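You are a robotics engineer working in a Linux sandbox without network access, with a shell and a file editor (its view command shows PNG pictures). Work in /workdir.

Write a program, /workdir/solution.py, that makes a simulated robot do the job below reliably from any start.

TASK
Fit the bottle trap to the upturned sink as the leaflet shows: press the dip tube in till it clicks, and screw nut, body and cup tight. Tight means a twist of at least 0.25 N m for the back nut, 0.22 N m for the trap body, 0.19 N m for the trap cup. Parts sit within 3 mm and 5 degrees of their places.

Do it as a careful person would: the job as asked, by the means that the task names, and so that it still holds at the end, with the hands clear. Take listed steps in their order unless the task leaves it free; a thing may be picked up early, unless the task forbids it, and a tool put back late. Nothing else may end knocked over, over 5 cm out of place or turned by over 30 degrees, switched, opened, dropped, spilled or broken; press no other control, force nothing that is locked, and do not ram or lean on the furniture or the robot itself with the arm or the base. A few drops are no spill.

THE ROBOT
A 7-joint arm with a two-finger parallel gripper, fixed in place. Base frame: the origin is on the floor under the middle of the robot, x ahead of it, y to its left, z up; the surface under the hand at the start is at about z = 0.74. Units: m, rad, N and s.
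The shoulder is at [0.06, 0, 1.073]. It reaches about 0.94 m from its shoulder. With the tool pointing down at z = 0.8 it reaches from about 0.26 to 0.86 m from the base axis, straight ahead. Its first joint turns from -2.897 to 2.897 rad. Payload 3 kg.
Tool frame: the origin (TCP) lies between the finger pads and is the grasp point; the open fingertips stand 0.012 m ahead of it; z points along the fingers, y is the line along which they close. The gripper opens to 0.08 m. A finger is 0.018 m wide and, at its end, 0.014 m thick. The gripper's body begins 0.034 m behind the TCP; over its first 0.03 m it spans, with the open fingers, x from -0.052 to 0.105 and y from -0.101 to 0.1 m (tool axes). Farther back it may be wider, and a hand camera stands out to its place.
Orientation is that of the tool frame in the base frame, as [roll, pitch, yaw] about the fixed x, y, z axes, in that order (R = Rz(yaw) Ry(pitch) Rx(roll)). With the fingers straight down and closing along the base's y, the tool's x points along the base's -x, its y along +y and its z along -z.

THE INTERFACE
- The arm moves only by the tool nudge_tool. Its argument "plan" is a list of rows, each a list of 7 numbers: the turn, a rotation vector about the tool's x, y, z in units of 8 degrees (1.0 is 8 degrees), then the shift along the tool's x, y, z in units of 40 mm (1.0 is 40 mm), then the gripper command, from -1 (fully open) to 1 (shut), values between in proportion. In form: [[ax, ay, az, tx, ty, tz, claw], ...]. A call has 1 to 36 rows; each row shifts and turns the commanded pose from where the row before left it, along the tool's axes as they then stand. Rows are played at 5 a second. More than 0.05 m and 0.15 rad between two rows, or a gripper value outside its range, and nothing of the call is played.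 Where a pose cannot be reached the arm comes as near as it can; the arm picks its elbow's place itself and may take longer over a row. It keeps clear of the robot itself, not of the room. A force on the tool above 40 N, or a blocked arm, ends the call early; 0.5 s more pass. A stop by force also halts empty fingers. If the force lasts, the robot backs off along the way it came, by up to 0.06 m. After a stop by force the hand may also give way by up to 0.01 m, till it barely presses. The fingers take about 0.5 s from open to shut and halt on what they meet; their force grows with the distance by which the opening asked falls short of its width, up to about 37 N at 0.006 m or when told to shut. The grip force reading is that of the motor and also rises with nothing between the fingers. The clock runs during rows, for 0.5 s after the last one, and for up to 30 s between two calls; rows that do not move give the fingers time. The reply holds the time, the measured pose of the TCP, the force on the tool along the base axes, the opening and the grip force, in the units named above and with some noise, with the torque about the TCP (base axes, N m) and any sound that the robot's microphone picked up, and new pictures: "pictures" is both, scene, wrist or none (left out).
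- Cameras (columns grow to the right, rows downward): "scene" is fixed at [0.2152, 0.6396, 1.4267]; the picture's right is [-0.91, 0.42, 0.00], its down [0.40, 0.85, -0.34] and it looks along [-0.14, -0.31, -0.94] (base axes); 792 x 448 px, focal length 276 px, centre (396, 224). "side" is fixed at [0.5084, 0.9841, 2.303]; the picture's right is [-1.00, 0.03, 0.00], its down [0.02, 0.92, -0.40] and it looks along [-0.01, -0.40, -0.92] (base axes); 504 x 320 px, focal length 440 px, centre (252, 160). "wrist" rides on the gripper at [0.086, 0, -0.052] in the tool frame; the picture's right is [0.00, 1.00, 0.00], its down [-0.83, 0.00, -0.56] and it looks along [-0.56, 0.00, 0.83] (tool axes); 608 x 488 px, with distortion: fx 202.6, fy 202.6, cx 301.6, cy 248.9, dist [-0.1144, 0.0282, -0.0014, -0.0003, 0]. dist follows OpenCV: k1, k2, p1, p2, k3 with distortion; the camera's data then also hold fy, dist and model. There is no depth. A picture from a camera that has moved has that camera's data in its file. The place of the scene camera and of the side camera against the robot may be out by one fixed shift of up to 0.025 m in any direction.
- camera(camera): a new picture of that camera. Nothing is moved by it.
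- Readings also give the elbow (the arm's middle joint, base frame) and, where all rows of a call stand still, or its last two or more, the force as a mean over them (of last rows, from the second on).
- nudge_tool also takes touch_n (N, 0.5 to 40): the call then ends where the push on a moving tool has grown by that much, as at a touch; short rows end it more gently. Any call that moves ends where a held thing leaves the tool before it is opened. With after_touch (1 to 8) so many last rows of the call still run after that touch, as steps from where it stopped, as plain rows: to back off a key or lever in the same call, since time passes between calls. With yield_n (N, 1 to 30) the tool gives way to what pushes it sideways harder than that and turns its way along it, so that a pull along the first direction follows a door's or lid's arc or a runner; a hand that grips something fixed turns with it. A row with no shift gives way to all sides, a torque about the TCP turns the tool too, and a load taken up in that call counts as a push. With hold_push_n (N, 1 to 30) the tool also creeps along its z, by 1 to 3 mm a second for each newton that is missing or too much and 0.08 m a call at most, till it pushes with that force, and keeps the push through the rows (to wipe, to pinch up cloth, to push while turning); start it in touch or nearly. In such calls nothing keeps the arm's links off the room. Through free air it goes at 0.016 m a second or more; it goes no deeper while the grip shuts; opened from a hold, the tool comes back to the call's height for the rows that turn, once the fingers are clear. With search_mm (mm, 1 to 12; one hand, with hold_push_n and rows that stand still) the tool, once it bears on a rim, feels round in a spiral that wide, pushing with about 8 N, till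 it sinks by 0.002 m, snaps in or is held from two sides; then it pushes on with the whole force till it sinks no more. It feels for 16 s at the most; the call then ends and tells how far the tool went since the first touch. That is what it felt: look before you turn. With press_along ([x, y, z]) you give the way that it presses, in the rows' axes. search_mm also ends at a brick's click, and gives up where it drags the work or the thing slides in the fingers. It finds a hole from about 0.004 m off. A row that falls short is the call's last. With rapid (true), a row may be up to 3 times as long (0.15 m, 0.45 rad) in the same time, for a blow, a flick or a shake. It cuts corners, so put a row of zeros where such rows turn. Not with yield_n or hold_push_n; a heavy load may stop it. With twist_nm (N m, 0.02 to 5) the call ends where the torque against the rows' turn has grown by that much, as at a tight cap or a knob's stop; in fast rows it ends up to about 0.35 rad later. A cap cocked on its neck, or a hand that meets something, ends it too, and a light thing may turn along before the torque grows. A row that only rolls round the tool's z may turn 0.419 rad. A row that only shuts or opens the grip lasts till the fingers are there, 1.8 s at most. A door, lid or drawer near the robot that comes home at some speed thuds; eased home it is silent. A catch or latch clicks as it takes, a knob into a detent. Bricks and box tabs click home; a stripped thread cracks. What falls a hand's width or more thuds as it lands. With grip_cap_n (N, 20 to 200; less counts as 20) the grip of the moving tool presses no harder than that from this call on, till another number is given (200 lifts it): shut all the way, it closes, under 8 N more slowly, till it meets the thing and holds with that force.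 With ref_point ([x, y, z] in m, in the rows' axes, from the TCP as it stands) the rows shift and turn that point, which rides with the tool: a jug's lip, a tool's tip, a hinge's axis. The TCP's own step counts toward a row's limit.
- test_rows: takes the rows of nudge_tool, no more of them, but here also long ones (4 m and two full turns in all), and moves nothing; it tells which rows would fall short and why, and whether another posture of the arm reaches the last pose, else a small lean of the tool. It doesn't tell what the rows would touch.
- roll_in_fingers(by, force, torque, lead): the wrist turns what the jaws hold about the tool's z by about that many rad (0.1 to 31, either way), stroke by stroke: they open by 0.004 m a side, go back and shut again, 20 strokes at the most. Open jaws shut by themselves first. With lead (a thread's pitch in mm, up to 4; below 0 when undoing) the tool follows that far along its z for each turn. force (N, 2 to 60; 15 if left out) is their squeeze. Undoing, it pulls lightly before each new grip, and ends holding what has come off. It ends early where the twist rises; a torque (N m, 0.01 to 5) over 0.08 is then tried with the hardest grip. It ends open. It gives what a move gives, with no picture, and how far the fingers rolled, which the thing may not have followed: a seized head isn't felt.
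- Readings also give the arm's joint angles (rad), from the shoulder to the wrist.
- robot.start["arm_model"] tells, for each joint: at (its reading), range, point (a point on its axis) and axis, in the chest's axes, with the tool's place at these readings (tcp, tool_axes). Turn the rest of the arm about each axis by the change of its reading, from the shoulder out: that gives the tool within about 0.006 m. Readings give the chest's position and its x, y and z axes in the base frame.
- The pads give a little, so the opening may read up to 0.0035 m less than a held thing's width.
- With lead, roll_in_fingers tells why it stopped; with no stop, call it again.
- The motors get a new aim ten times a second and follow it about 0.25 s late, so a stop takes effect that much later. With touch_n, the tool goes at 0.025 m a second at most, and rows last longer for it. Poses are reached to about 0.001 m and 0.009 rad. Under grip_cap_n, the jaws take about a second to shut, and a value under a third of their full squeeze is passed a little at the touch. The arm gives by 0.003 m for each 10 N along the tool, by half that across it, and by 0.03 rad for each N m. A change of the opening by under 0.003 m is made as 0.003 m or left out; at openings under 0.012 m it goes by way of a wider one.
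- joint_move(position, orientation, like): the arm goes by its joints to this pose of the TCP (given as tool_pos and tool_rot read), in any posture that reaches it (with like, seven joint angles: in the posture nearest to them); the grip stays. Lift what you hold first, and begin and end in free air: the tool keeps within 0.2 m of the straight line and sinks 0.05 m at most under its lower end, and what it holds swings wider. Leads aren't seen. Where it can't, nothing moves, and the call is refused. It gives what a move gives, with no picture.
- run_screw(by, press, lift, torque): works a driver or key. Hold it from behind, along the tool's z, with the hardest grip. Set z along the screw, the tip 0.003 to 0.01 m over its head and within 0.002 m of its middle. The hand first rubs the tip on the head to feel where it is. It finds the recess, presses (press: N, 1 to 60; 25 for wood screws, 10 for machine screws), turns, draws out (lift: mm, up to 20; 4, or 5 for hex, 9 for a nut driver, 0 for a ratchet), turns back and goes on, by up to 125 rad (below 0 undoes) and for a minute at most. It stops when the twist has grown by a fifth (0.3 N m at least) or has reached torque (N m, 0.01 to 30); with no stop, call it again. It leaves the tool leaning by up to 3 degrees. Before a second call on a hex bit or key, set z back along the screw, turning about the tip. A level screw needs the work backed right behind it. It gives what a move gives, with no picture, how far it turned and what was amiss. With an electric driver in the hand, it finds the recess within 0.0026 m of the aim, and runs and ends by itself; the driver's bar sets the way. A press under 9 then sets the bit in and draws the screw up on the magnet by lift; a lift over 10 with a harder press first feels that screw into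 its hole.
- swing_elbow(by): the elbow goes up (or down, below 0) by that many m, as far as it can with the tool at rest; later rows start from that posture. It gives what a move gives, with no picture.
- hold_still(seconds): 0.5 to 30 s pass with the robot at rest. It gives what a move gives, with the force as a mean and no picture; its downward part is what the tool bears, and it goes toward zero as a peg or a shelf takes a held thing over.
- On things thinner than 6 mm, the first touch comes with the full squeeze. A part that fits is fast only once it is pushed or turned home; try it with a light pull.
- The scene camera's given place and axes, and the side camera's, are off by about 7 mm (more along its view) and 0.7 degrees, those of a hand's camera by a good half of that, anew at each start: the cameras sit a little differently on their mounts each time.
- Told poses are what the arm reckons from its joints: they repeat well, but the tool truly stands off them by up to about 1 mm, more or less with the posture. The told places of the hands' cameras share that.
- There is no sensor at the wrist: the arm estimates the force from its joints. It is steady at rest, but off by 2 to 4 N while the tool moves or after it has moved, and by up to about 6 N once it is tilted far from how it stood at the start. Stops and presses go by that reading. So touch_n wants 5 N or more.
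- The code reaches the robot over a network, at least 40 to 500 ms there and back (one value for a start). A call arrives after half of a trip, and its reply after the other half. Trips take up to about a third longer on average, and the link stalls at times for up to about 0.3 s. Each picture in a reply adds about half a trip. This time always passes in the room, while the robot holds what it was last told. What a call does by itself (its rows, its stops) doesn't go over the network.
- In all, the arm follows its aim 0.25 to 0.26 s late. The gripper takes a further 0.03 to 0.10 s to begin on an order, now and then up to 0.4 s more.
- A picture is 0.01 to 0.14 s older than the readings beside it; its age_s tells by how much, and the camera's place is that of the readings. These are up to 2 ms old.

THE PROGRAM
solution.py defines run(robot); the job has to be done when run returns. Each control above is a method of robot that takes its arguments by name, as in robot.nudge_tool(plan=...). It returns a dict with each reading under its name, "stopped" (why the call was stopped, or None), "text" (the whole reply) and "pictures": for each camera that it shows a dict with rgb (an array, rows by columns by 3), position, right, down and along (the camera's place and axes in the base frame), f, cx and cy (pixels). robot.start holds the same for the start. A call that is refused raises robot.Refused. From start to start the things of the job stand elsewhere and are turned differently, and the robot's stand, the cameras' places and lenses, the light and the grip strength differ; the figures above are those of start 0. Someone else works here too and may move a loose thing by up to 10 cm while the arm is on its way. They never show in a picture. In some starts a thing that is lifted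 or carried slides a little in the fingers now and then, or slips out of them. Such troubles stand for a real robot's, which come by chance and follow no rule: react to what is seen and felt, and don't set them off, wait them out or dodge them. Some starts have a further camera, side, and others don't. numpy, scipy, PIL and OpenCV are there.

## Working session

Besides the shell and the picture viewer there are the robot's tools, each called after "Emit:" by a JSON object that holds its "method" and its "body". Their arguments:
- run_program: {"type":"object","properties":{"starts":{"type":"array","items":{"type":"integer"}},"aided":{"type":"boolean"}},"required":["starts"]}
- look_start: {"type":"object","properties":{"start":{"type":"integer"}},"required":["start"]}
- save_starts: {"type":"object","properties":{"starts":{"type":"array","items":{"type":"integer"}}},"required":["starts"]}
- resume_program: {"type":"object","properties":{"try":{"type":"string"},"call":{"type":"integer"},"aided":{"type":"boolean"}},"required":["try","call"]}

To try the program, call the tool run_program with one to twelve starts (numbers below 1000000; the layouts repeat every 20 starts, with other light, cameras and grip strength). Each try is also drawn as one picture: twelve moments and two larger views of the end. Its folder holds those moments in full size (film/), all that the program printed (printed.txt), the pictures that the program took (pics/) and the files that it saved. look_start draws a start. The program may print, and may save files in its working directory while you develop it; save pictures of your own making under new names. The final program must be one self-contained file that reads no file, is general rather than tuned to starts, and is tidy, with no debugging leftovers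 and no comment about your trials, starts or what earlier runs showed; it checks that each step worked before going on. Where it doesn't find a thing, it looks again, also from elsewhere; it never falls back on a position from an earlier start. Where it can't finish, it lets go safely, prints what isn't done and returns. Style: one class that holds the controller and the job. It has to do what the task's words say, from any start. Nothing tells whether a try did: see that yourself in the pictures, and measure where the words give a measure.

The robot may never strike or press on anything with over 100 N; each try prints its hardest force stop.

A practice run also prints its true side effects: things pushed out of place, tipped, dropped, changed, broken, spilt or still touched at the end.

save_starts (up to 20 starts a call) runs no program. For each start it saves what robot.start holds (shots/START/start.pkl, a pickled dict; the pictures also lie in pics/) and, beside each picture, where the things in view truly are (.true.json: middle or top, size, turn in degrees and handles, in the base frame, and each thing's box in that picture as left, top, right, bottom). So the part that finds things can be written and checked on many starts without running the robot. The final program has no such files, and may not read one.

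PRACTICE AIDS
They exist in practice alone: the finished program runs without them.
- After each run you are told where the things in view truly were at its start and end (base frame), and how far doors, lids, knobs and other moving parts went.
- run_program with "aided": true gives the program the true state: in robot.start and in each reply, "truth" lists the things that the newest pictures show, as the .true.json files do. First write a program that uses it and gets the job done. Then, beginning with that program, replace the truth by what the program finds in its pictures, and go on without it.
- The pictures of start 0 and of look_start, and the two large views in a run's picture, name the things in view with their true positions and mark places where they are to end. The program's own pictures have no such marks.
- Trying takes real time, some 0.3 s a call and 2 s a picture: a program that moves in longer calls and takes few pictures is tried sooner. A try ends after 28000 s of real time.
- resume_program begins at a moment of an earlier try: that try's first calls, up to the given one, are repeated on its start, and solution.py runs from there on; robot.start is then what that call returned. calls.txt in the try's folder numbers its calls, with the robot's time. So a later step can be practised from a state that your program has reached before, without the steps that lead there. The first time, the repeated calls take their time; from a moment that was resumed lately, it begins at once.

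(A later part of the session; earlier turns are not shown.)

```bash
cd /workdir; cat src/10_head.py src/20_init.py src/30_pictures.py
```

```text
"""Fits the bottle trap to the upturned sink, guided by the wrist camera and by touch."""
from functools import lru_cache
from itertools import product
from types import SimpleNamespace

import cv2
import numpy as np
from scipy import ndimage
from scipy.spatial.transform import Rotation

MM = 0.001
DEG = np.pi / 180
X, Y, Z = np.eye(3)
TABLE = 0.74
BOARD = 0.752

# Turned parts: closed (radius, height) outlines in mm, the way up in which they are fitted.
OUTLINES = {
    'sink': [(0, 0), (130, 0), (130, 2.6), (115.9, 3), (107.8, 47), (103.7, 59.1), (97.8, 67), (90, 74.5), (75, 80), (45, 84),
             (37, 88), (21, 88), (21, 132.8), (19.8, 134), (16.1, 134), (16.1, 90), (0, 90)],
    'seal': [(23.2, 0), (27.6, 0), (29, 1.5), (29, 3.5), (27.6, 5), (23.2, 5), (21.8, 3.5), (21.8, 1.5)],
    'washer': [(21.7, 0), (28, 0), (28, 3.5), (21.7, 3.5)],
    'nut': [(21.2, 0), (28, 0), (28, 2), (24, 2), (24, 14), (21.2, 14)],
    'gasket': [(11.5, 0), (15.5, 0), (16, 7.5), (20, 7.5), (20, 11), (11.5, 11)],
    'body': [(21.5, 0), (26.8, 0), (27.5, 1), (27.5, 20), (26.8, 21), (22.5, 21), (22.5, 26), (26.2, 32), (26.2, 79),
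             (28.3, 79), (28.3, 82.5), (22.8, 82.5), (22.8, 95), (21.9, 96), (18.7, 96), (18.7, 45), (13.7, 45),
             (13.7, 26), (10, 26), (10, 17), (21.5, 17)],
    'tube': [(10.5, 0), (11.7, 0), (12.6, 2), (12.6, 98), (10.5, 98)],
    'cup': [(23, 0), (29, 0), (29, 21), (27.2, 21), (27.2, 43.5), (25.7, 48.5), (21, 51.5), (16, 53), (0, 53), (0, 50),
            (17, 50), (23, 45)],
}
HEXAGON = [(19, 2), (25.5, 2), (25.5, 14), (19, 14)]
OUTLET = [(13, 20), (16, 20), (16, 39), (20.5, 39), (20.5, 55), (16, 55), (16, 45), (13, 45)]
OUTLET_HEIGHT = 56 * MM
PARTS = ('seal', 'washer', 'nut', 'gasket', 'body', 'tube', 'cup')
RINGS = PARTS[:4]
BOARDS = ('ring board', 'peg board')

# How far a fit may shift and turn a thing that stands on a level.
SLIDING = (0.01, 0.01, 1e-5, 1e-5, 1e-5, 1e-5)
SWIVELLING = (0.01, 0.01, 1e-5, 1e-5, 1e-5, 0.1)

# The agreement with the pictures from which a thing counts as seen, and from which there is no need to look on.
SURE = {'sink': 0.45, 'seal': 0.5, 'washer': 0.5, 'nut': 0.45, 'gasket': 0.5, 'body': 0.3, 'tube': 0.28, 'cup': 0.35}
CLEAR = {'seal': 0.66, 'washer': 0.66, 'nut': 0.6, 'gasket': 0.66, 'body': 0.4, 'tube': 0.41, 'cup': 0.52}

# Lightness, red and blue tint of each thing (log units), how much these vary, and the radius (mm) of its patch.
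LOOKS = {
    'sink': ((-1.6, 0, 0), (0.5, 0.2, 0.2), 12),
    'seal': ((-0.9, 0, 0), (0.3, 0.1, 0.1), 24),
    'washer': ((-0.35, -0.24, 0.35), (0.4, 0.15, 0.18), 24),
    'nut': ((-0.3, 0.17, -0.5), (0.6, 0.12, 0.13), 24),
    'gasket': ((-0.5, 0.75, -0.07), (0.4, 0.25, 0.15), 16),
    'body': ((0.35, -0.01, -0.02), (0.2, 0.07, 0.07), 26),
    'tube': ((-0.2, -0.04, 0.04), (0.18, 0.05, 0.045), 13),
    'cup': ((0.35, -0.01, -0.02), (0.2, 0.07, 0.07), 22),
}

# Width at the grip, opening asked to hold it, and how low on the part the fingers may reach (mm, best first).
GRIPS = {
    'seal': (8.5, 0, (-2.5, 0.8)),
    'washer': (56, 50, (-3.5, -1.5, 0.8)),
    'nut': (51, 0, (6.5,)),
    'gasket': (40, 0, (4,)),
    'body': (45.6, 0, (85.5,)),
    'tube': (26, 0, (75,)),
    'cup': (54.6, 0, (25,)),
}

# Height of each part's bottom over the table (mm): where it meets a rim, where it has found its way, and at home.
HEIGHTS = {
    'seal': (134, 134, 88),
    'washer': (134, 98, 93),
    'nut': (134, 106, 97),
    'gasket': (134, 132.5, 127),
    'body': (138, 130, 121),
    'tube': (217, 149, 147),
    'cup': (217, 212.5, 202.5),
}
SEAL_WALL = 24.5 * MM
LAID_ON = ('seal', 'gasket')
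THREADED = ('nut', 'body', 'cup')
STROKE = 4 * np.pi / 3
APPROACH = 36 * MM
STILL = (np.zeros(3), np.zeros(3))

# Balls that hold the wrist (tool x and z from the flange, radius) and the forearm (aside, back, radius).
WRIST_BALLS = ((0, -0.02, 0.066), (0, -0.07, 0.066), (0, -0.13, 0.07), (0.055, -0.025, 0.04), (-0.055, -0.025, 0.04))
FOREARM_BALLS = ((0, 0, 0.07), (0.045, 0, 0.07), (0.09, 0, 0.075), (0.085, 0.07, 0.065), (0.075, 0.13, 0.062),
                 (0.04, 0.19, 0.075), (0, 0.25, 0.075))

# Height and width (mm) at which a lying part may be taken square to its axis.
ACROSS = {
    'nut': ((7, 51), (-1.5, 54)),
    'gasket': ((5.5, 40), (-4.5, 40)),
    'body': ((92.7, 45.6), (10.5, 55)),
    'tube': [(height, 26) for height in (49, 36, 62, 23, 75, 10, 88)],
    'cup': ((33, 54.6), (10.5, 58)),
}

# Slants (degrees from the part's axis) of the grasps by which a part is fitted, and of those that stand it up.
FITTING_SLANTS = {'body': (0,), 'cup': (0,), 'tube': (-63, -68, -58, -73, -53, -48)}
RING_SLANTS = (0, 10, -10, 20, -20, 30, -30)
SKEWS = (0, 20, -20, 35, -35, 50, -50)
RIGHTING_SLANTS = (58, -58, 52, -52, 64, -64, 46, -46, 40, -40, 30, -30, 20, -20, 10, -10)
SIDE_SLANTS = {'across': (90, 80, 100, 70, 110, 60, 120, 50, 130, 140), 'upturned': (180, 170, 160, 150)}


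def unit(v):
    return v / np.maximum(np.linalg.norm(v, axis=-1, keepdims=True), 1e-12)


def turn(vector):
    return Rotation.from_rotvec(vector).as_matrix()


def turn_of(R):
    return Rotation.from_matrix(R).as_rotvec()


def axes(z, x):
    """The rotation with the given z axis and its x axis as near as may be to x."""
    z = unit(np.asarray(z, float))
    x = unit(x - z * (z @ x))
    return np.column_stack([x, np.cross(z, x), z])


def pose(p=(0, 0, 0), R=np.eye(3)):
    T = np.eye(4)
    T[:3, :3], T[:3, 3] = R, p
    return T


def shifted(T, by):
    return pose(T[:3, 3] + by, T[:3, :3])


def place(T, points):
    return points @ T[:3, :3].T + T[:3, 3]


def local(T, points):
    return (points - T[:3, 3]) @ T[:3, :3]


def heading(angle):
    return np.array([np.cos(angle), np.sin(angle), 0.0])


def bearing(v):
    return np.arctan2(v[1], v[0])


def tilt_of(T):
    return np.arccos(np.clip(T[2, 2], -1, 1))


def level_grid(half, step):
    line = np.arange(-half, half + step / 2, step)
    return np.stack(np.broadcast_arrays(line, line[:, None], 0), -1).reshape(-1, 3)


def sample(image, uv):
    """Interpolated values of an image at an array of (column, row) places."""
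    flat = uv.reshape(-1, 2).astype(np.float32)
    rows = np.resize(flat, (-(-len(flat) // 1000), 1000, 2))
    values = cv2.remap(image, rows, None, cv2.INTER_LINEAR)
    return values.reshape((-1,) + image.shape[2:])[:len(flat)].reshape(uv.shape[:-1] + image.shape[2:])


def lathe(outline, facets=48, frame=np.eye(4)):
    """A solid turned from an outline: its edges (point, tangent, two normals), skin points and distance function."""
    corners = np.array(outline, float) * MM
    sides = np.roll(corners, -1, 0) - corners
    normals = unit(sides[:, ::-1] * [1, -1])
    pitch = 2 * np.pi / facets
    cell = 0.25 * MM if corners.max() < 0.11 else 0.5 * MM
    pad = 10 * MM
    low, high = np.array([-pad, corners[:, 1].min() - pad]), corners.max(0) + pad
    inside = np.zeros(np.ceil((high - low) / cell).astype(int)[::-1] + 1, np.uint8)
    for mirror in (1, -1):
        cv2.fillPoly(inside, [np.round((corners * [mirror, 1] - low) / cell).astype(np.int32)], 1)
    table = (ndimage.distance_transform_edt(1 - inside) - ndimage.distance_transform_edt(inside) + inside) * cell

    def spin(rz, angle):
        return np.stack(np.broadcast_arrays(rz[0] * np.cos(angle), rz[0] * np.sin(angle), rz[1]), -1)

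    def distance(points):
        p = local(frame, points)
        r = np.hypot(p[..., 0], p[..., 1])
        if facets < 12:
            r = r * np.cos((np.arctan2(p[..., 1], p[..., 0]) + pitch / 2) % pitch - pitch / 2)
        rc, zc = np.minimum(r, high[0]), np.clip(p[..., 2], low[1], high[1])
        beyond = np.hypot(r - rc, p[..., 2] - zc)
        near = table[((zc - low[1]) / cell + 0.5).astype(int), ((rc - low[0]) / cell + 0.5).astype(int)]
        return np.where(beyond > 0, np.hypot(r - rc + pad * (r > rc), np.abs(p[..., 2] - zc) + pad * (p[..., 2] != zc)),
                        near).clip(near)

    edges, skin = [], []
    seams = (np.arange(facets) + 0.5) * pitch
    for corner, side, normal, before in zip(corners, sides, normals, np.roll(normals, 1, 0)):
        if corner[0] > 0:
            count = 24 if corners[:, 0].max() < 0.015 else 48 if corner[0] < 0.1 else 144
            around = (np.arange(count) + 0.5) * 2 * np.pi / count
            facing = np.round(around / pitch) * pitch if facets < 12 else around
            edges.append(np.stack([spin((corner[0] / np.cos(around - facing), corner[1]), around),
                                   spin((1, 0), facing + np.pi / 2), spin(before, facing), spin(normal, facing)], 1))
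        count = int(np.ceil(np.linalg.norm(side) / (3.5 * MM)))
        for k in range(count):
            r, z = corner + side * (k + 0.5) / count
            if r > 0:
                points = spin((r / np.cos(pitch / 2), z), seams)
                skin.append(points)
                if abs(side[1]) > 1.9 * MM:
                    edges.append(np.stack([points, spin(unit(side), seams), spin(normal, seams - pitch / 2),
                                           spin(normal, seams + pitch / 2)], 1))
    edges = np.concatenate(edges) @ frame[:3, :3].T
    edges[:, 0] += frame[:3, 3]
    return SimpleNamespace(edges=edges, skin=place(frame, np.concatenate(skin)), distance=distance)


def block(low, high, frame=np.eye(4), spacing=8 * MM):
    """A box between two corners given in mm, described like a turned solid."""
    low, high = np.array(low) * MM, np.array(high) * MM
    centre, half = (low + high) / 2, (high - low) / 2

    def distance(points):
        q = np.abs(local(frame, points) - centre) - half
        return np.linalg.norm(np.maximum(q, 0), axis=-1) + np.minimum(q.max(-1), 0)

    edges = []
    for i in range(3):
        t, u, v = np.roll(np.eye(3), -i, 0)
        count = int(np.ceil(2 * half[i] / spacing))
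        edges += [[centre + half * (t * ((2 * k + 1) / count - 1) + a * u + b * v), t, a * u, b * v]
                  for a in (-1, 1) for b in (-1, 1) for k in range(count)]
    edges = np.array(edges) @ frame[:3, :3].T
    edges[:, 0] += frame[:3, 3]
    grid = np.stack(np.meshgrid(*[np.linspace(-1, 1, int(np.ceil(2 * h / spacing)) + 1) for h in half]), -1)
    skin = centre + half * grid[np.abs(grid).max(-1) == 1]
    return SimpleNamespace(edges=edges, skin=place(frame, skin), distance=distance)


def union(*solids):
    """Several solids as one shape, with the ball that holds it."""
    def distance(points):
        return np.min([solid.distance(points) for solid in solids], 0)

    edges = np.concatenate([solid.edges for solid in solids])
    skin = np.concatenate([solid.skin for solid in solids])
    centre = (skin.min(0) + skin.max(0)) / 2
    return SimpleNamespace(edges=edges[distance(edges[:, 0]) > -0.6 * MM], skin=skin[distance(skin) > -0.6 * MM],
                           distance=distance, centre=centre, radius=np.linalg.norm(skin - centre, axis=1).max())


def squashed(shape, across):
    """A rubber part as the fingers make it: narrower along y."""
    scale = np.array([1, across, 1])
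    edges = np.concatenate([shape.edges[:, :1] * scale, unit(shape.edges[:, 1:2] * scale),
                            unit(shape.edges[:, 2:] / scale)], 1)
    return SimpleNamespace(edges=edges, skin=shape.skin * scale, distance=lambda p: shape.distance(p / scale),
                           centre=shape.centre, radius=shape.radius)


def build_shapes():
    solids = {name: [lathe(outline)] for name, outline in OUTLINES.items()}
    solids['nut'].append(lathe(HEXAGON, facets=6))
    solids['body'].append(lathe(OUTLET, frame=pose(OUTLET_HEIGHT * Z, axes(X, Y))))
    board = block((-130, -145, 0), (130, 145, 12))
    solids['ring board'] = [board] + [block((x - 4, -20, 12), (x + 4, 50, 20)) for x in (-73, -37, 37, 73)]
    solids['peg board'] = [board, lathe([(0, 12), (9, 12), (9, 42), (0, 42)], frame=pose((-0.07, 0.11, 0)))]
    card = block((-210, 0, 0), (210, 2, 305), pose(-96 * MM * Y, turn(-30 * DEG * X)), 15 * MM)
    prop = block((-205, 40, 0), (205, 97, 180), spacing=20 * MM)
    prop.edges = prop.edges[:0]
    solids['leaflet'] = [card, prop]
    return {name: union(*parts) for name, parts in solids.items()}


@lru_cache(maxsize=64)
def hand_skin(opening):
    """Points on the hand in the tool frame, and the room that each needs."""
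    outline = np.array([(12, -18), (0, -10), (0, 12), (14, 12), (14, -2), (25, -18), (25, -34)])
    side = np.concatenate([np.linspace(a, b, int(np.linalg.norm(b - a) / 4) + 1, endpoint=False)
                           for a, b in zip(outline, outline[1:])]) * MM
    fingers = np.array([(x * MM, way * (opening / 2 + y), z)
                        for way in (-1, 1) for x in (-9, -4.5, 0, 4.5, 9) for y, z in side])
    return np.concatenate([fingers, PALM]), np.r_[np.zeros(len(fingers)), np.full(len(PALM), 3 * MM)]


PROBES = [radius * MM * heading(2 * np.pi * k / count)
          for radius, count in ((0, 1), (0.9, 6), (1.8, 10), (2.7, 12)) for k in range(count)]
TUBE_FLIP = pose(98 * MM * Z, turn(np.pi * Y))
PALM = np.concatenate([block(low, high, spacing=14 * MM).skin for low, high in (
    ((-23, -102, -54), (23, 102, -34)), ((-33, -104, -125), (33, 104, -54)), ((-53, -25, -100), (-33, 25, -44)),
    ((64, -23, -85), (106, 23, -34)), ((33, -12, -110), (64, 12, -60)))])



class TrapFitter:
    """The controller (pictures, arm and hand) and the job."""

    def __init__(self, robot):
        self.robot = robot
        self.reading = robot.start
        self.sounds = ''
        self.aim = self.tool
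        self.opening = self.reading['opening']
        self.shapes = build_shapes()
        self.things = {}
        self.stacked = []
        self.done = []
        self.held = None
        self.load = None
        self.span = 0
        self.tried = []
        self.overview = []
        self.chamfers = [None, None]

        camera = robot.start['pictures']['wrist']
        eye = pose(camera['position'], axes(camera['along'], np.array(camera['right'])))
        self.told_mount = np.linalg.inv(self.tool) @ eye
        self.mount = self.told_mount.copy()

        arm, chest = robot.start['arm_model'], np.array(robot.start['chest position'])
        self.joint_zero = np.array(arm['at'])
        self.joint_low, self.joint_high = np.array(arm['range']).T
        self.joint_points, self.joint_axes = arm['point'] + chest, unit(np.array(arm['axis']))
        self.tool_zero = pose(arm['tcp'] + chest, Rotation.from_matrix(np.array(arm['tool_axes']).T).as_matrix())

    @property
    def tool(self):
        return pose(self.reading['tool_pos'], Rotation.from_euler('xyz', self.reading['tool_rot']).as_matrix())

    @property
    def joints(self):
        return np.array(self.reading['joint angles'])
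    # ------------------------------------------------------------------ pictures

    def develop(self, picture):
        """A wrist picture as lightness and two tints (the grey palm being neutral), with the run of its edges."""
        level = picture['rgb'].astype(np.float32) + 12
        split = np.array([[1 / 3, 1, 0], [1 / 3, -1, -1], [1 / 3, 0, 1]], np.float32)
        tint, plain = np.log(level) @ split, level @ split
        smooth = np.dstack([cv2.GaussianBlur(plain[..., 0], (0, 0), 0.6), 1.5 * cv2.GaussianBlur(plain[..., 1:], (0, 0), 1.0)])
        around = cv2.GaussianBlur(plain[..., 0], (0, 0), 10)[..., None]
        du, dv = (cv2.Scharr(smooth, -1, i, 1 - i) / 32 / around for i in (1, 0))
        power = (du * du + dv * dv).sum(-1)
        floor = max(6 * float(np.median(power)), 1e-4)
        grain = np.dstack([(du * du - dv * dv).sum(-1), 2 * (du * dv).sum(-1)]) / (power + floor)[..., None]
        palm = np.median(tint[-40:, 150:-150].reshape(-1, 3), 0)
        tint -= [np.median(tint[:-130, :, 0]), palm[1], palm[2]]
        return SimpleNamespace(tool=self.tool, opening=self.reading['opening'],
                               tint=cv2.GaussianBlur(tint, (0, 0), 0.9), warmth=level[..., 0] - level[..., 2],
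                               slopes=np.dstack([du, dv]), floor=np.sqrt(floor),
                               grain=grain, haze=cv2.GaussianBlur(grain, (0, 0), 1.5),
                               lens={key: picture[key] for key in ('f', 'fy', 'cx', 'cy', 'dist')})

    def project(self, view, points):
        p = local(view.tool @ self.mount, points)
        depth = np.maximum(p[..., 2], 1e-3)
        x, y = np.clip(p[..., 0] / depth, -9, 9), np.clip(p[..., 1] / depth, -9, 9)
        k1, k2, p1, p2, k3 = view.lens['dist']
        r2 = x * x + y * y
        gain = 1 + r2 * (k1 + r2 * (k2 + r2 * k3))
        return np.stack([view.lens['cx'] + view.lens['f'] * (x * gain + 2 * p1 * x * y + p2 * (r2 + 2 * x * x)),
                         view.lens['cy'] + view.lens['fy'] * (y * gain + p1 * (r2 + 2 * y * y) + 2 * p2 * x * y)], -1)

    def in_sight(self, view, points):
        """Which points lie within the picture and are not behind the palm or a finger."""
        uv = self.project(view, points)
        seen = (uv > 6).all(-1) & (uv < np.array(view.tint.shape[1::-1]) - 7).all(-1)
        p, eye = local(view.tool, points), self.mount[:3, 3]
        for x in (11 * MM, 0, -11 * MM):
            share = (eye[0] - x) / np.maximum(eye[0] - p[..., 0], 1e-6)
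            hit = eye + (p - eye) * share[..., None]
            out, z = np.abs(hit[..., 1]) - view.opening / 2, hit[..., 2]
            finger = (z < 14 * MM) & (out > -1.5 * MM) & (out < np.interp(z, (-0.018, 0), (0.028, 0.016)))
            seen &= ~((share < 1) & (finger | (z < -26 * MM)))
        return seen

    def gap(self, points, names, within=np.inf, floor=TABLE):
        """The distance of points from the table and from the named things, exact up to `within`."""
        gap = points[..., 2] - floor
        for name in names:
            shape, p = self.shapes[name], local(self.things[name], points)
            near = np.linalg.norm(p - shape.centre, axis=-1) < shape.radius + within
            if near.any():
                gap[near] = np.minimum(gap[near], shape.distance(p[near]))
        return gap

    def others(self, *names):
        return [name for name in self.things if name not in names]

    def unhidden(self, view, points, hiders, margin=0):
        """Which points are not behind the named things, nor within a margin of them."""
        if not hiders:
            return np.ones(len(points), bool)
        sight = unit((view.tool @ self.mount)[:3, 3] - points)
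        rays = points[:, None] + sight[:, None] * np.arange(2, 100, 3)[:, None] * MM
        return self.gap(rays, hiders, margin, -1).min(1) > margin

    def contour(self, view, name, T, hiders=()):
        """The visible outline and creases of a thing at pose T.

        Returns points, tangents, whether each is outline, and how many there would be with nothing in the way.
        """
        shape, eye = self.shapes[name], (view.tool @ self.mount)[:3, 3]
        edges = shape.edges
        sight = unit(local(T, eye) - edges[:, 0])
        first, second = (edges[:, 2] * sight).sum(1), (edges[:, 3] * sight).sum(1)
        outline = first * second < 0
        keep = outline | ((first > 0) & (second > 0) & ((edges[:, 2] * edges[:, 3]).sum(1) < 0.6))
        edges, sight, outline = edges[keep], sight[keep], outline[keep]
        reach = np.linspace(0.05, 1, 28) ** 1.7 * min(2 * shape.radius, 0.12)
        rays = (edges[:, 0] + 0.3 * MM * (edges[:, 2] + edges[:, 3]))[:, None] + sight[:, None] * reach[:, None]
        points = place(T, edges[:, 0])
        clear = shape.distance(rays).min(1) > -0.1 * MM
        margin = 3 * MM * (name == 'sink' or name in self.done)
        keep = clear & self.in_sight(view, points) & self.unhidden(view, points, hiders, margin)
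        return points[keep], edges[keep, 1] @ T[:3, :3].T, outline[keep], clear.sum()

    def trace(self, view, points, tangents):
        """Where contour points fall in a picture, and the contour's normals there."""
        uv = self.project(view, points)
        along = unit(self.project(view, points + 0.1 * MM * tangents) - uv)
        return uv, along[..., ::-1] * [1, -1]

    def agreement(self, grain, uv, normals):
        """From -1 to 1 for each contour point: how well an edge of the picture runs along it."""
        value = sample(grain, uv)
        return (value[..., 0] * (normals[..., 0] ** 2 - normals[..., 1] ** 2)
                + value[..., 1] * 2 * normals[..., 0] * normals[..., 1])

    def score(self, name, T, views, hiders=(), showing=0.75):
        """The mean agreement of a thing's contour with the pictures, less where under a given share of it shows."""
        total = seen = whole = 0
        for view in views:
            points, tangents, _, count = self.contour(view, name, T, hiders)
            seen, whole = seen + len(points), whole + count
            if len(points):
                total += self.agreement(view.grain, *self.trace(view, points, tangents)).sum()
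        return total / max(seen, showing * whole, 30)

    def edge_offsets(self, view, points, tangents, spread):
        """Seeks the picture's edge across each contour point.

        Returns the way (px per m) in which the point moves across its contour, the edge's offset (px) and a weight.
        """
        uv, normals = self.trace(view, points, tangents)
        across = unit(np.cross(points - (view.tool @ self.mount)[:3, 3], tangents))
        gain = ((self.project(view, points + 0.1 * MM * across) - uv) * normals).sum(1) / (0.1 * MM)
        steps = np.arange(-np.ceil(4 * spread) - 1, np.ceil(4 * spread) + 2) / 2
        line = uv[:, None] + normals[:, None] * steps[:, None]
        du, dv = sample(view.slopes[..., :3], line), sample(view.slopes[..., 3:], line)
        nu, nv = normals[:, 0, None, None], normals[:, 1, None, None]
        slope = np.linalg.norm(du * nu + dv * nv, axis=-1)
        clean = np.maximum(slope ** 2 - ((du * nv - dv * nu) ** 2).sum(-1), 0)
        left, mid, right = slope[:, :-2], slope[:, 1:-1], slope[:, 2:]
        strength = clean[:, 1:-1] / (mid ** 2 + 2 * view.floor ** 2) * ((mid >= left) & (mid > right))
        rows, best = np.arange(len(uv)), np.argmax(strength * np.sqrt(mid) * np.exp(-0.5 * (steps[1:-1] / spread) ** 2), 1)
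        left, mid, right = left[rows, best], mid[rows, best], right[rows, best]
        offset = steps[1:-1][best] + np.clip(0.25 * (right - left) / (2 * mid - left - right + 1e-9), -0.25, 0.25)
        return across * gain[:, None], offset, strength[rows, best]

    def snugness(self, name, T, views, hiders=()):
        """The share of a fitted thing's contour that lies on an edge to within a fraction of a pixel."""
        shares = [0.0]
        for view in views:
            points, tangents, _, _ = self.contour(view, name, T, hiders)
            if len(points):
                _, offset, weight = self.edge_offsets(view, points, tangents, 1.5)
                shares.extend(weight * np.exp(-0.5 * (offset / 0.4) ** 2))
        return np.mean(shares)

    def fit(self, name, T, views, leeway, hiders=(), spreads=(4, 3, 2, 1.5, 1, 1), calibrate=False):
        """Draws a thing's pose onto the pictures' edges. leeway: how far it may shift and turn along x, y, z."""
        start, centre = T, self.shapes[name].centre
        prior = 1 / np.r_[leeway, [5 * MM] * 3, [0.4 * DEG] * 3][:12 if calibrate else 6]
        for spread in spreads:
            pivot, rows, offsets, weights = place(T, centre), [], [], []
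            for view in views:
                points, tangents, outline, _ = self.contour(view, name, T, hiders)
                if len(points):
                    way, offset, weight = self.edge_offsets(view, points, tangents, spread)
                    eye = view.tool @ self.mount
                    rows.append(np.hstack([way, np.cross(points - pivot, way), -way @ eye[:3, :3],
                                           -np.cross(points - eye[:3, 3], way) @ eye[:3, :3]])[:, :len(prior)])
                    offsets.append(offset)
                    weights.append(weight * np.where(outline, 1, 0.6))
            if not rows:
                break
            rows, offsets, weights = np.concatenate(rows), np.concatenate(offsets), np.concatenate(weights)
            drift = np.linalg.inv(self.told_mount) @ self.mount
            moved = np.r_[pivot - place(start, centre), turn_of(T[:3, :3] @ start[:3, :3].T),
                          drift[:3, 3], turn_of(drift[:3, :3])][:len(prior)]
            step = np.zeros(len(prior))
            for scale in (1.5, 1, 0.7, 0.5, 0.5):
                w = weights / (1 + ((offsets - rows @ step) / (scale * spread)) ** 2) ** 2
                step = np.linalg.solve((rows.T * w) @ rows + np.diag(prior ** 2), (rows.T * w) @ offsets - prior ** 2 * moved)
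            R = turn(step[3:6]) @ T[:3, :3]
            T = pose(pivot + step[:3] - R @ centre, R)
            if calibrate:
                self.mount = self.mount @ pose(step[6:9], turn(step[9:]))
        return T
```

```bash
cd /workdir; cat src/40_finding.py src/50_arm.py
```

```text
    # ------------------------------------------------------------------ finding things

    def chart(self, views, centre, half, height):
        """The pictures' tints laid onto a level plane around a centre, known things left out."""
        line = np.arange(-half, half, 3 * MM)
        cells = np.stack(np.broadcast_arrays(centre[0] + line, centre[1] + line[:, None], height), -1)
        total, count = np.zeros(cells.shape, np.float32), np.zeros(cells.shape[:2], np.float32)
        for view in views:
            free = np.ones(view.tint.shape[:2], np.float32)
            for name in self.others(*BOARDS):
                skin = place(self.things[name], self.shapes[name].skin[::3])
                skin = skin[local(view.tool @ self.mount, skin)[:, 2] > 0.02]
                if len(skin):
                    outline = np.clip(self.project(view, skin), -300, 900).astype(np.int32)
                    cv2.fillConvexPoly(free, cv2.convexHull(outline), 0)
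            uv = self.project(view, cells)
            weight = sample(free, uv) * self.in_sight(view, cells)
            weight /= (np.linalg.norm(cells - (view.tool @ self.mount)[:3, 3], axis=-1) / 0.3) ** 6
            total += sample(view.tint, uv) * weight[..., None]
            count += weight
        return cells, total / np.maximum(count, 1e-9)[..., None], count > 1e-9

    @staticmethod
    def likeness(name, tint):
        usual, spread, _ = LOOKS[name]
        return np.exp(-0.5 * (((tint - usual) / spread) ** 2).sum(-1))

    def patches(self, name, views, centre, half):
        """Places that have the colour of a thing, the likeliest first."""
        height = TABLE + 134 * MM if name == 'sink' else BOARD + min(self.shapes[name].centre[2], 20 * MM)
        cells, tint, seen = self.chart(views, centre, half, height)
        grey = np.clip(tint[..., 0] * 60 + 128, 0, 255).astype(np.uint8)
        tint[..., 0] -= (cv2.medianBlur(grey, 51) - 128.0) / 60 * (name != 'sink')
        like, size = self.likeness(name, tint) * seen, LOOKS[name][2] / 3
        like = ndimage.gaussian_filter(like, 0.8 * size) - 0.7 * ndimage.gaussian_filter(like, 2.2 * size)
        peaks = (like == ndimage.maximum_filter(like, 15)) & (like > 0.02)
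        return cells[peaks][np.argsort(-like[peaks])]

    @staticmethod
    def attitudes(name):
        """The ways in which a part may be turned at rest, in groups."""
        def spun(R, count, span=2 * np.pi):
            return [turn(Z * span * k / count) @ R for k in range(count)]

        def leaning(ways, *angles):
            return [turn(heading(k * np.pi / 6) * angle * DEG) @ R for angle in angles for k in range(12) for R in ways]

        upright, flipped, lying = np.eye(3), turn(np.pi * X), turn(np.pi / 2 * X)
        if name == 'nut':
            level = [spun(R, 3, np.pi / 3) for R in (upright, flipped)]
            return [ways + leaning(ways, 20) for ways in level] + [leaning(level[0][::2], 50, 75, 102, 130)]
        if name == 'gasket':
            return [[R] + leaning([R], 22) for R in (upright, flipped)] + [leaning([upright], 50, 75, 105, 130)]
        if name == 'body':
            return [spun(lying, 30) + spun(lying.T, 30), spun(upright, 18) + spun(flipped, 12)]
        if name == 'tube':
            return [spun(lying, 24, np.pi) + [upright], leaning([upright], 78, 60)]
        if name == 'cup':
            return [[R] + leaning([R], 12) for R in (upright, flipped)] + [spun(lying, 18)]
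        return [[upright] + leaning([upright], 15), leaning([upright], 35, 55, 75)]

    def resting(self, name, R, spot):
        """The pose of a thing that is turned by R and has been let down onto the table, a board or the sink at a spot."""
        shape = self.shapes[name]
        T = pose(spot * [1, 1, 0] - R @ shape.centre * [1, 1, 0], R)
        skin = place(T, shape.skin[::3])
        support = np.full(len(skin), TABLE)
        for board in BOARDS:
            support[(np.abs(local(self.things[board], skin)[:, :2]) < (0.128, 0.143)).all(1)] = BOARD
        if np.linalg.norm((spot - self.axis())[:2]) < 0.1:
            radii, heights = np.array(OUTLINES['sink'][10:2:-1]).T * MM
            support = TABLE + np.interp(np.linalg.norm((skin - self.axis())[:, :2], axis=1), radii, heights)
        return shifted(T, Z * (support - skin[:, 2]).max())

    def sweep(self, name, views, guesses, shifts, hiders=()):
        """Tries each guessed pose at all shifts and returns them at their best places, the best first."""
        found = []
        for T in guesses:
            total = np.zeros(len(shifts))
            for view in views:
                points, tangents, _, count = self.contour(view, name, T, hiders)
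                some = np.linspace(0, len(points) - 1, min(len(points), 70)).astype(int)
                if len(points) > max(0.12 * count, 10):
                    _, normals = self.trace(view, points[some], tangents[some])
                    total += self.agreement(view.haze, self.project(view, points[some] + shifts[:, None]), normals).mean(1)
            found.append((total.max(), shifted(T, shifts[total.argmax()])))
        return [T for _, T in sorted(found, key=lambda item: -item[0])]

    def colour_share(self, name, T, views, hiders=()):
        """How much of a part's visible skin has the part's tint."""
        shape, shares = self.shapes[name], [0.0]
        skin = shape.skin[::max(len(shape.skin) // 300, 1)]
        for view in views:
            sight = unit(local(T, (view.tool @ self.mount)[:3, 3]) - skin)
            rays = skin[:, None] + sight[:, None] * np.geomspace(1.5 * MM, 2 * shape.radius, 16)[:, None]
            points = place(T, skin[shape.distance(rays).min(1) > 0.5 * MM])
            points = points[self.in_sight(view, points) & self.unhidden(view, points, hiders)]
            if len(points) > 10:
                off = (sample(view.tint, self.project(view, points)) - LOOKS[name][0]) / LOOKS[name][1]
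                shares.append(np.mean(np.linalg.norm(off * [0.5, 1, 1], axis=1) < 2))
        return max(shares)

    def merit(self, name, T, views, showing=0.75):
        """How well a part at pose T explains the pictures, by edges and colour, and fits among the other things."""
        others = self.others(name, self.held)
        sunk = -self.gap(place(T, self.shapes[name].skin[::5]), others, 0).min()
        return (self.score(name, T, views, others, showing) * min(self.colour_share(name, T, views, others) / 0.6, 1)
                * np.interp(sunk, (4 * MM, 12 * MM), (1, 0.3)))

    def match(self, name, views, spot, half):
        """The best pose of a loose part near a spot, with its merit."""
        guesses = [self.things[name]] if name in self.things else []
        for group in self.attitudes(name):
            guesses += self.sweep(name, views, [self.resting(name, R, spot) for R in group], level_grid(half, 3 * MM))[:3]
        poses = [self.fit(name, T, views, [6 * MM] * 3 + [0.2] * 3, self.others(name, *BOARDS)) for T in guesses]
        return max(((self.merit(name, T, views), T) for T in poses),
                   key=lambda item: item[0] * self.snugness(name, item[1], views, self.others(name, self.held)))

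    def candidates(self, name, views, centre, half):
        """Poses that a loose part may have anywhere in a region, with their merits, the best first."""
        long, found = name in ('body', 'tube'), []
        spots = [(spot, 36 if long else 18) for spot in self.patches(name, views, centre, half)[:12 if long else 5]]
        by_sink = [(self.axis() + radius * MM * heading(2 * np.pi * k / count), reach)
                   for radius, count, reach in ((62, 8, 24), (150, 12, 39)) for k in range(count)]
        for spot, reach in spots + [item for item in by_sink if np.linalg.norm((item[0] - centre)[:2]) < 0.7 * half]:
            if not 0.28 < np.linalg.norm(spot[:2]) < 1:
                continue
            found.append(self.match(name, views, spot, reach * MM))
            if found[-1][0] > SURE[name] + 0.22:
                break
        return sorted(found, key=lambda item: -item[0])

    def seek(self, name, views, centre, half):
        return next(iter(self.candidates(name, views, centre, half)), (0, None))

    def spot_sink(self, view):
        """The sink's best pose in one picture of the table, found by its dark bore, with its score."""
        best = (0, None)
        for spot in self.patches('sink', [view], view.tool[:3, 3], 0.6)[:8]:
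            T = self.sweep('sink', [view], [pose([*spot[:2], TABLE])], level_grid(15 * MM, 3 * MM))[0]
            T = self.fit('sink', T, [view], SLIDING)
            best = max(best, (self.score('sink', T, [view]), T), key=lambda item: item[0])
        return best

    def spot_furniture(self, views):
        """Finds the boards on both sides of the sink and the leaflet behind it."""
        sink = self.things['sink'][:3, 3]
        row = bearing(sink) - np.pi / 2
        for name, sides in (('ring board', (np.pi, 0)), ('peg board', (0, np.pi)), ('leaflet', (np.pi / 2,))):
            guesses = [pose(sink + 0.33 * heading(row + side), turn(Z * (row + yaw)))
                       for side in sides for yaw in np.arange(-36, 37, 4) * DEG]
            poses = [self.fit(name, T, views, SWIVELLING, ['sink'])
                     for T in self.sweep(name, views, guesses, level_grid(0.16, 8 * MM))[:6]]
            poses = [T for T in poses if all(np.linalg.norm((T - other)[:3, 3]) > 0.2 for other in self.things.values())]
            self.things[name] = max(poses, key=lambda T: self.score(name, T, views, ['sink']))

    # ------------------------------------------------------------------ arm and hand

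    def chain(self, postures):
        """The tool's places and axes, and the joints' points and axes, for rows of joint angles."""
        R, t = np.tile(np.eye(3), (len(postures), 1, 1)), np.zeros((len(postures), 3))
        points, ways = [], []
        for point, axis, change in zip(self.joint_points, self.joint_axes, (postures - self.joint_zero).T):
            points.append(R @ point + t)
            ways.append(R @ axis)
            R = R @ turn(change[:, None] * axis)
            t = points[-1] - R @ point
        return R @ self.tool_zero[:3, 3] + t, R @ self.tool_zero[:3, :3], np.stack(points, 1), np.stack(ways, 1)

    def solve(self, T, postures):
        """Draws rows of joint angles toward a tool pose; returns those that get there."""
        for count in range(44):
            p, R, points, ways = self.chain(postures)
            error = np.hstack([T[:3, 3] - p, 0.3 * turn_of(T[:3, :3] @ R.transpose(0, 2, 1))])
            if np.abs(error).max() < 1e-4:
                break
            J = np.concatenate([np.cross(ways, p[:, None] - points), 0.3 * ways], 2)
            relax = postures * [0, 0, -0.3, 0, -0.1, 0, 0] * (count < 14)
            rest = error - (relax[:, None] @ J)[:, 0]
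            step = relax + (J @ np.linalg.solve(J.transpose(0, 2, 1) @ J + 4e-4 * np.eye(6), rest[..., None]))[..., 0]
            step /= np.maximum(np.abs(step).max(1, keepdims=True) / 0.4, 1)
            postures = np.clip(postures + step, np.maximum(self.joint_low + 0.1, [-9, -9, -9, 0.62, -9, -9, -9]),
                               self.joint_high - 0.1)
        return postures[np.linalg.norm(error, axis=1) < 0.5 * MM]

    def strain(self, postures):
        """Small for postures that are far from the joints' ends and have the elbow up."""
        share = (2 * postures - self.joint_low - self.joint_high) / (self.joint_high - self.joint_low)
        return (share ** 6).sum(-1) + 0.3 * postures[..., 2] ** 2 + 0.05 * postures[..., 4] ** 2

    def within_reach(self, T):
        wrist = place(T, -0.21 * Z)
        return np.linalg.norm(wrist - self.joint_points[1]) < 0.81 and np.linalg.norm(T[:2, 3]) > 0.28

    def posture(self, T, *onward):
        """The easiest joint angles for a tool pose that keep the arm off things, also at poses to follow; or None."""
        if not all(map(self.within_reach, (T, *onward))):
            return None
        facing = bearing(T[:3, 3] - self.joint_points[0])
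        postures = self.solve(T, np.array([(facing, 0.5, 0, 1.9, fifth, 0.7, seventh)
                                           for fifth in (-1.2, 0, 1.2) for seventh in (-2.8, -0.8, 1.2)]))
        for q in postures[np.argsort(self.strain(postures))]:
            along = np.concatenate([q[None]] + [self.solve(other, q[None]) for other in onward])
            if len(along) > len(onward) and self.arm_room(along) > 5 * MM:
                return q
        return None

    def effort(self, T, *onward):
        """A cost for the arm's posture at a tool pose; infinite if there is none."""
        q = self.posture(T, *onward)
        return np.inf if q is None else self.strain(q) + max(4 - self.arm_room(q[None]) / 0.02, 0)

    def arm_room(self, postures):
        """The least gap between the wrist or forearm and the things."""
        _, R, points, ways = self.chain(postures)
        balls = [(points[:, 6] + R @ (x, 0, z), radius) for x, z, radius in WRIST_BALLS]
        balls += [(points[:, 5] + ways[:, 5] * aside - ways[:, 4] * back, radius)
                  for aside, back, radius in FOREARM_BALLS]
        centres, radii = zip(*balls)
        return (self.gap(np.array(centres), self.others(self.held), 0.1).T - radii).min()

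    def room(self, T, opening, ignore=(), load=None):
        """The least gap (up to 40 mm) between the things and the hand at a tool pose, with a part in it if given."""
        points, need = hand_skin(opening)
        names = self.others(self.held, *ignore)
        gap = (self.gap(place(T, points), names, 0.045) - need).min()
        if load is not None:
            gap = min(gap, self.gap(place(T @ load, self.shapes[self.held].skin[::5]), names, 0.045).min())
        return min(gap, 0.04)

    def call(self, control, aim, **arguments):
        """Works a control that is to end at a commanded pose; returns whether a stop that was asked for ended it."""
        self.reading = getattr(self.robot, control)(**arguments)
        self.sounds += str(self.reading.get('heard') or '')
        stop = self.reading['stopped'] or ''
        if 'measured one' in stop:
            aim = self.tool
        elif stop or 'hold_push_n' in arguments:
            way = unit((aim - self.aim)[:3, 3]) if stop else aim[:3, 2]
            aim = shifted(aim, way * (way @ (self.tool - aim)[:3, 3]))
        miss = np.linalg.inv(aim) @ self.tool
        astray = np.linalg.norm(miss[:3, 3]) > 4 * MM or np.linalg.norm(turn_of(miss[:3, :3])) > 0.06
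        self.aim = self.tool if astray else aim
        if stop and 'asked' not in stop:
            raise RuntimeError(stop)
        return bool(stop)

    def play(self, steps, **options):
        """Plays (turn, shift) steps in the tool's axes; returns whether a stop that was asked for ended them.

        The arm takes shifts in tenths of a millimetre, so what is rounded off one row goes into the next.
        """
        claw = float(np.clip(1 - self.opening / 0.04, -1, 1))
        for first in range(0, len(steps), 36):
            aim, exact, plan = self.aim, self.aim, []
            for spin, shift in steps[first:first + 36]:
                exact = exact @ pose(shift, turn(spin))
                shift = np.round(local(aim, exact[:3, 3]), 4)
                aim = aim @ pose(shift, turn(spin))
                plan.append([*(spin / (8 * DEG)).tolist(), *(shift / (40 * MM)).tolist(), claw])
            if self.call('nudge_tool', aim, plan=plan, **options):
                return True
        return False

    def move(self, goal, pace=20 * MM, **options):
        """Moves the tool straight to a pose, by `pace` a row."""
        spin, shift = turn_of(self.aim[:3, :3].T @ goal[:3, :3]), local(self.aim, goal[:3, 3])
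        count = int(max(np.linalg.norm(shift) / pace, np.linalg.norm(spin) / 0.14)) + 1
        return self.play([(spin / count, shift / count @ turn(spin * k / count)) for k in range(count)], **options)

    def rise(self, height, pace=20 * MM, **options):
        return self.move(shifted(self.aim, Z * height), pace, **options)

    def withdraw(self, distance=APPROACH):
        self.move(self.aim @ pose(-distance * Z), 8 * MM)

    def roll(self, angle, pace, lead_in=0, **options):
        count = int(abs(angle) / pace) + 1
        return self.play([STILL] * lead_in + [(Z * angle / count, np.zeros(3))] * count, **options)

    def push(self, *forces):
        """Presses along the tool with each force in turn; a push is also best taken off in this way."""
        for force in forces:
            self.play([STILL] * 7, hold_push_n=force)

    def grip(self, opening):
        self.opening = min(opening, 0.08)
        self.play([STILL])

    def ladder(self, T, q, height):
        """Tool poses with their joint angles, a short step apart, from a pose up to a height or as near as can be."""
        for share, inward in product((1, 0.6, 0.3), (0, 0.25, 0.6)):
            lift = max(height - T[2, 3], 0) * share
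            rungs, count = [(T, q)], int(np.ceil(lift / 0.1 - 0.01))
            for _ in range(count):
                above = shifted(rungs[-1][0], lift / count * (Z - inward * heading(bearing(T[:3, 3]))))
                found = self.solve(above, rungs[-1][1][None])
                if not len(found):
                    break
                rungs.append((above, found[0]))
            else:
                return rungs
        return [(T, q)]

    def is_free(self, start, end, hand_room, arm_room):
        """Whether hand and arm keep the given room while the joints go straight from one posture to another."""
        postures = np.linspace(start, end, int(np.abs(end - start).max() / 0.05) + 3)
        places, turns, _, _ = self.chain(postures)
        return self.arm_room(postures) > arm_room and all(
            self.room(pose(p, R), self.opening, load=self.load) > hand_room for p, R in zip(places, turns))

    def route(self, goal, posture, height):
        """The stations (pose, joint angles) of a way that goes straight up, over at a height and down; or None."""
        stations = self.ladder(self.tool, self.joints, height)[-1:] + self.ladder(goal, posture, height)[::-1]
        leaving, arriving = (min(self.room(T, self.opening, load=self.load) - 3 * MM, 8 * MM) for T in (self.tool, goal))
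        lift, qs = (stations[0][0] - self.tool)[:3, 3], [q for _, q in stations]
        free = (self.is_free(qs[0], qs[1], 0.022, 0.01)
                and all(self.is_free(start, end, arriving, 0) for start, end in zip(qs[1:], qs[2:]))
                and all(self.room(shifted(self.tool, lift * share), self.opening, load=self.load) > leaving
                        for share in np.linspace(0, 1, int(lift[2] / 0.02) + 2)))
        return stations if free else None

    def cross(self, goal, *onward):
        """Goes up, over and down to a tool pose, as low as the things allow; returns whether there was a way."""
        posture = self.posture(goal, *onward)
        if posture is None:
            raise RuntimeError('a pose is out of reach')
        for lifts_left in (2, 1, 0):
            heights = np.arange(min(self.tool[2, 3], goal[2, 3]), 1.25, 0.03)
            stations = next(filter(None, (self.route(goal, posture, height) for height in heights)), None)
            if stations is None:
                return False
            top, expected = stations[0]
            if top[2, 3] < self.tool[2, 3] + 2 * MM:
                break
            self.move(top, 30 * MM)
            if not lifts_left or np.abs(self.joints - expected).max() < 0.25:
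                break
        for T, q in stations[1:]:
            self.swing(T, q)
        return True

    def travel(self, goal, *onward):
        """Goes through free air to a tool pose, by way of a high and easy one if need be."""
        facing = bearing(self.tool[:3, 3])
        high = pose(0.45 * heading(facing) + 1.17 * Z, self.downward(facing))
        if not (self.cross(goal, *onward) or self.cross(high) and self.cross(goal, *onward)):
            raise RuntimeError('there is no free way')

    def swing(self, goal, posture, halvings=3):
        """Goes straight by the joints to a pose and posture, in halves where the whole way is refused."""
        try:
            self.call('joint_move', goal, position=goal[:3, 3].tolist(), like=posture.tolist(),
                      orientation=Rotation.from_matrix(goal[:3, :3]).as_euler('xyz').tolist())
        except self.robot.Refused:
            if not halvings or np.abs(posture - self.joints).max() < 0.2:
                self.move(goal, 30 * MM)
                return
            middle = (self.joints + posture) / 2
            p, R, _, _ = self.chain(middle[None])
            self.swing(pose(p[0], R[0]), middle, halvings - 1)
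            self.swing(goal, posture, halvings - 1)
```

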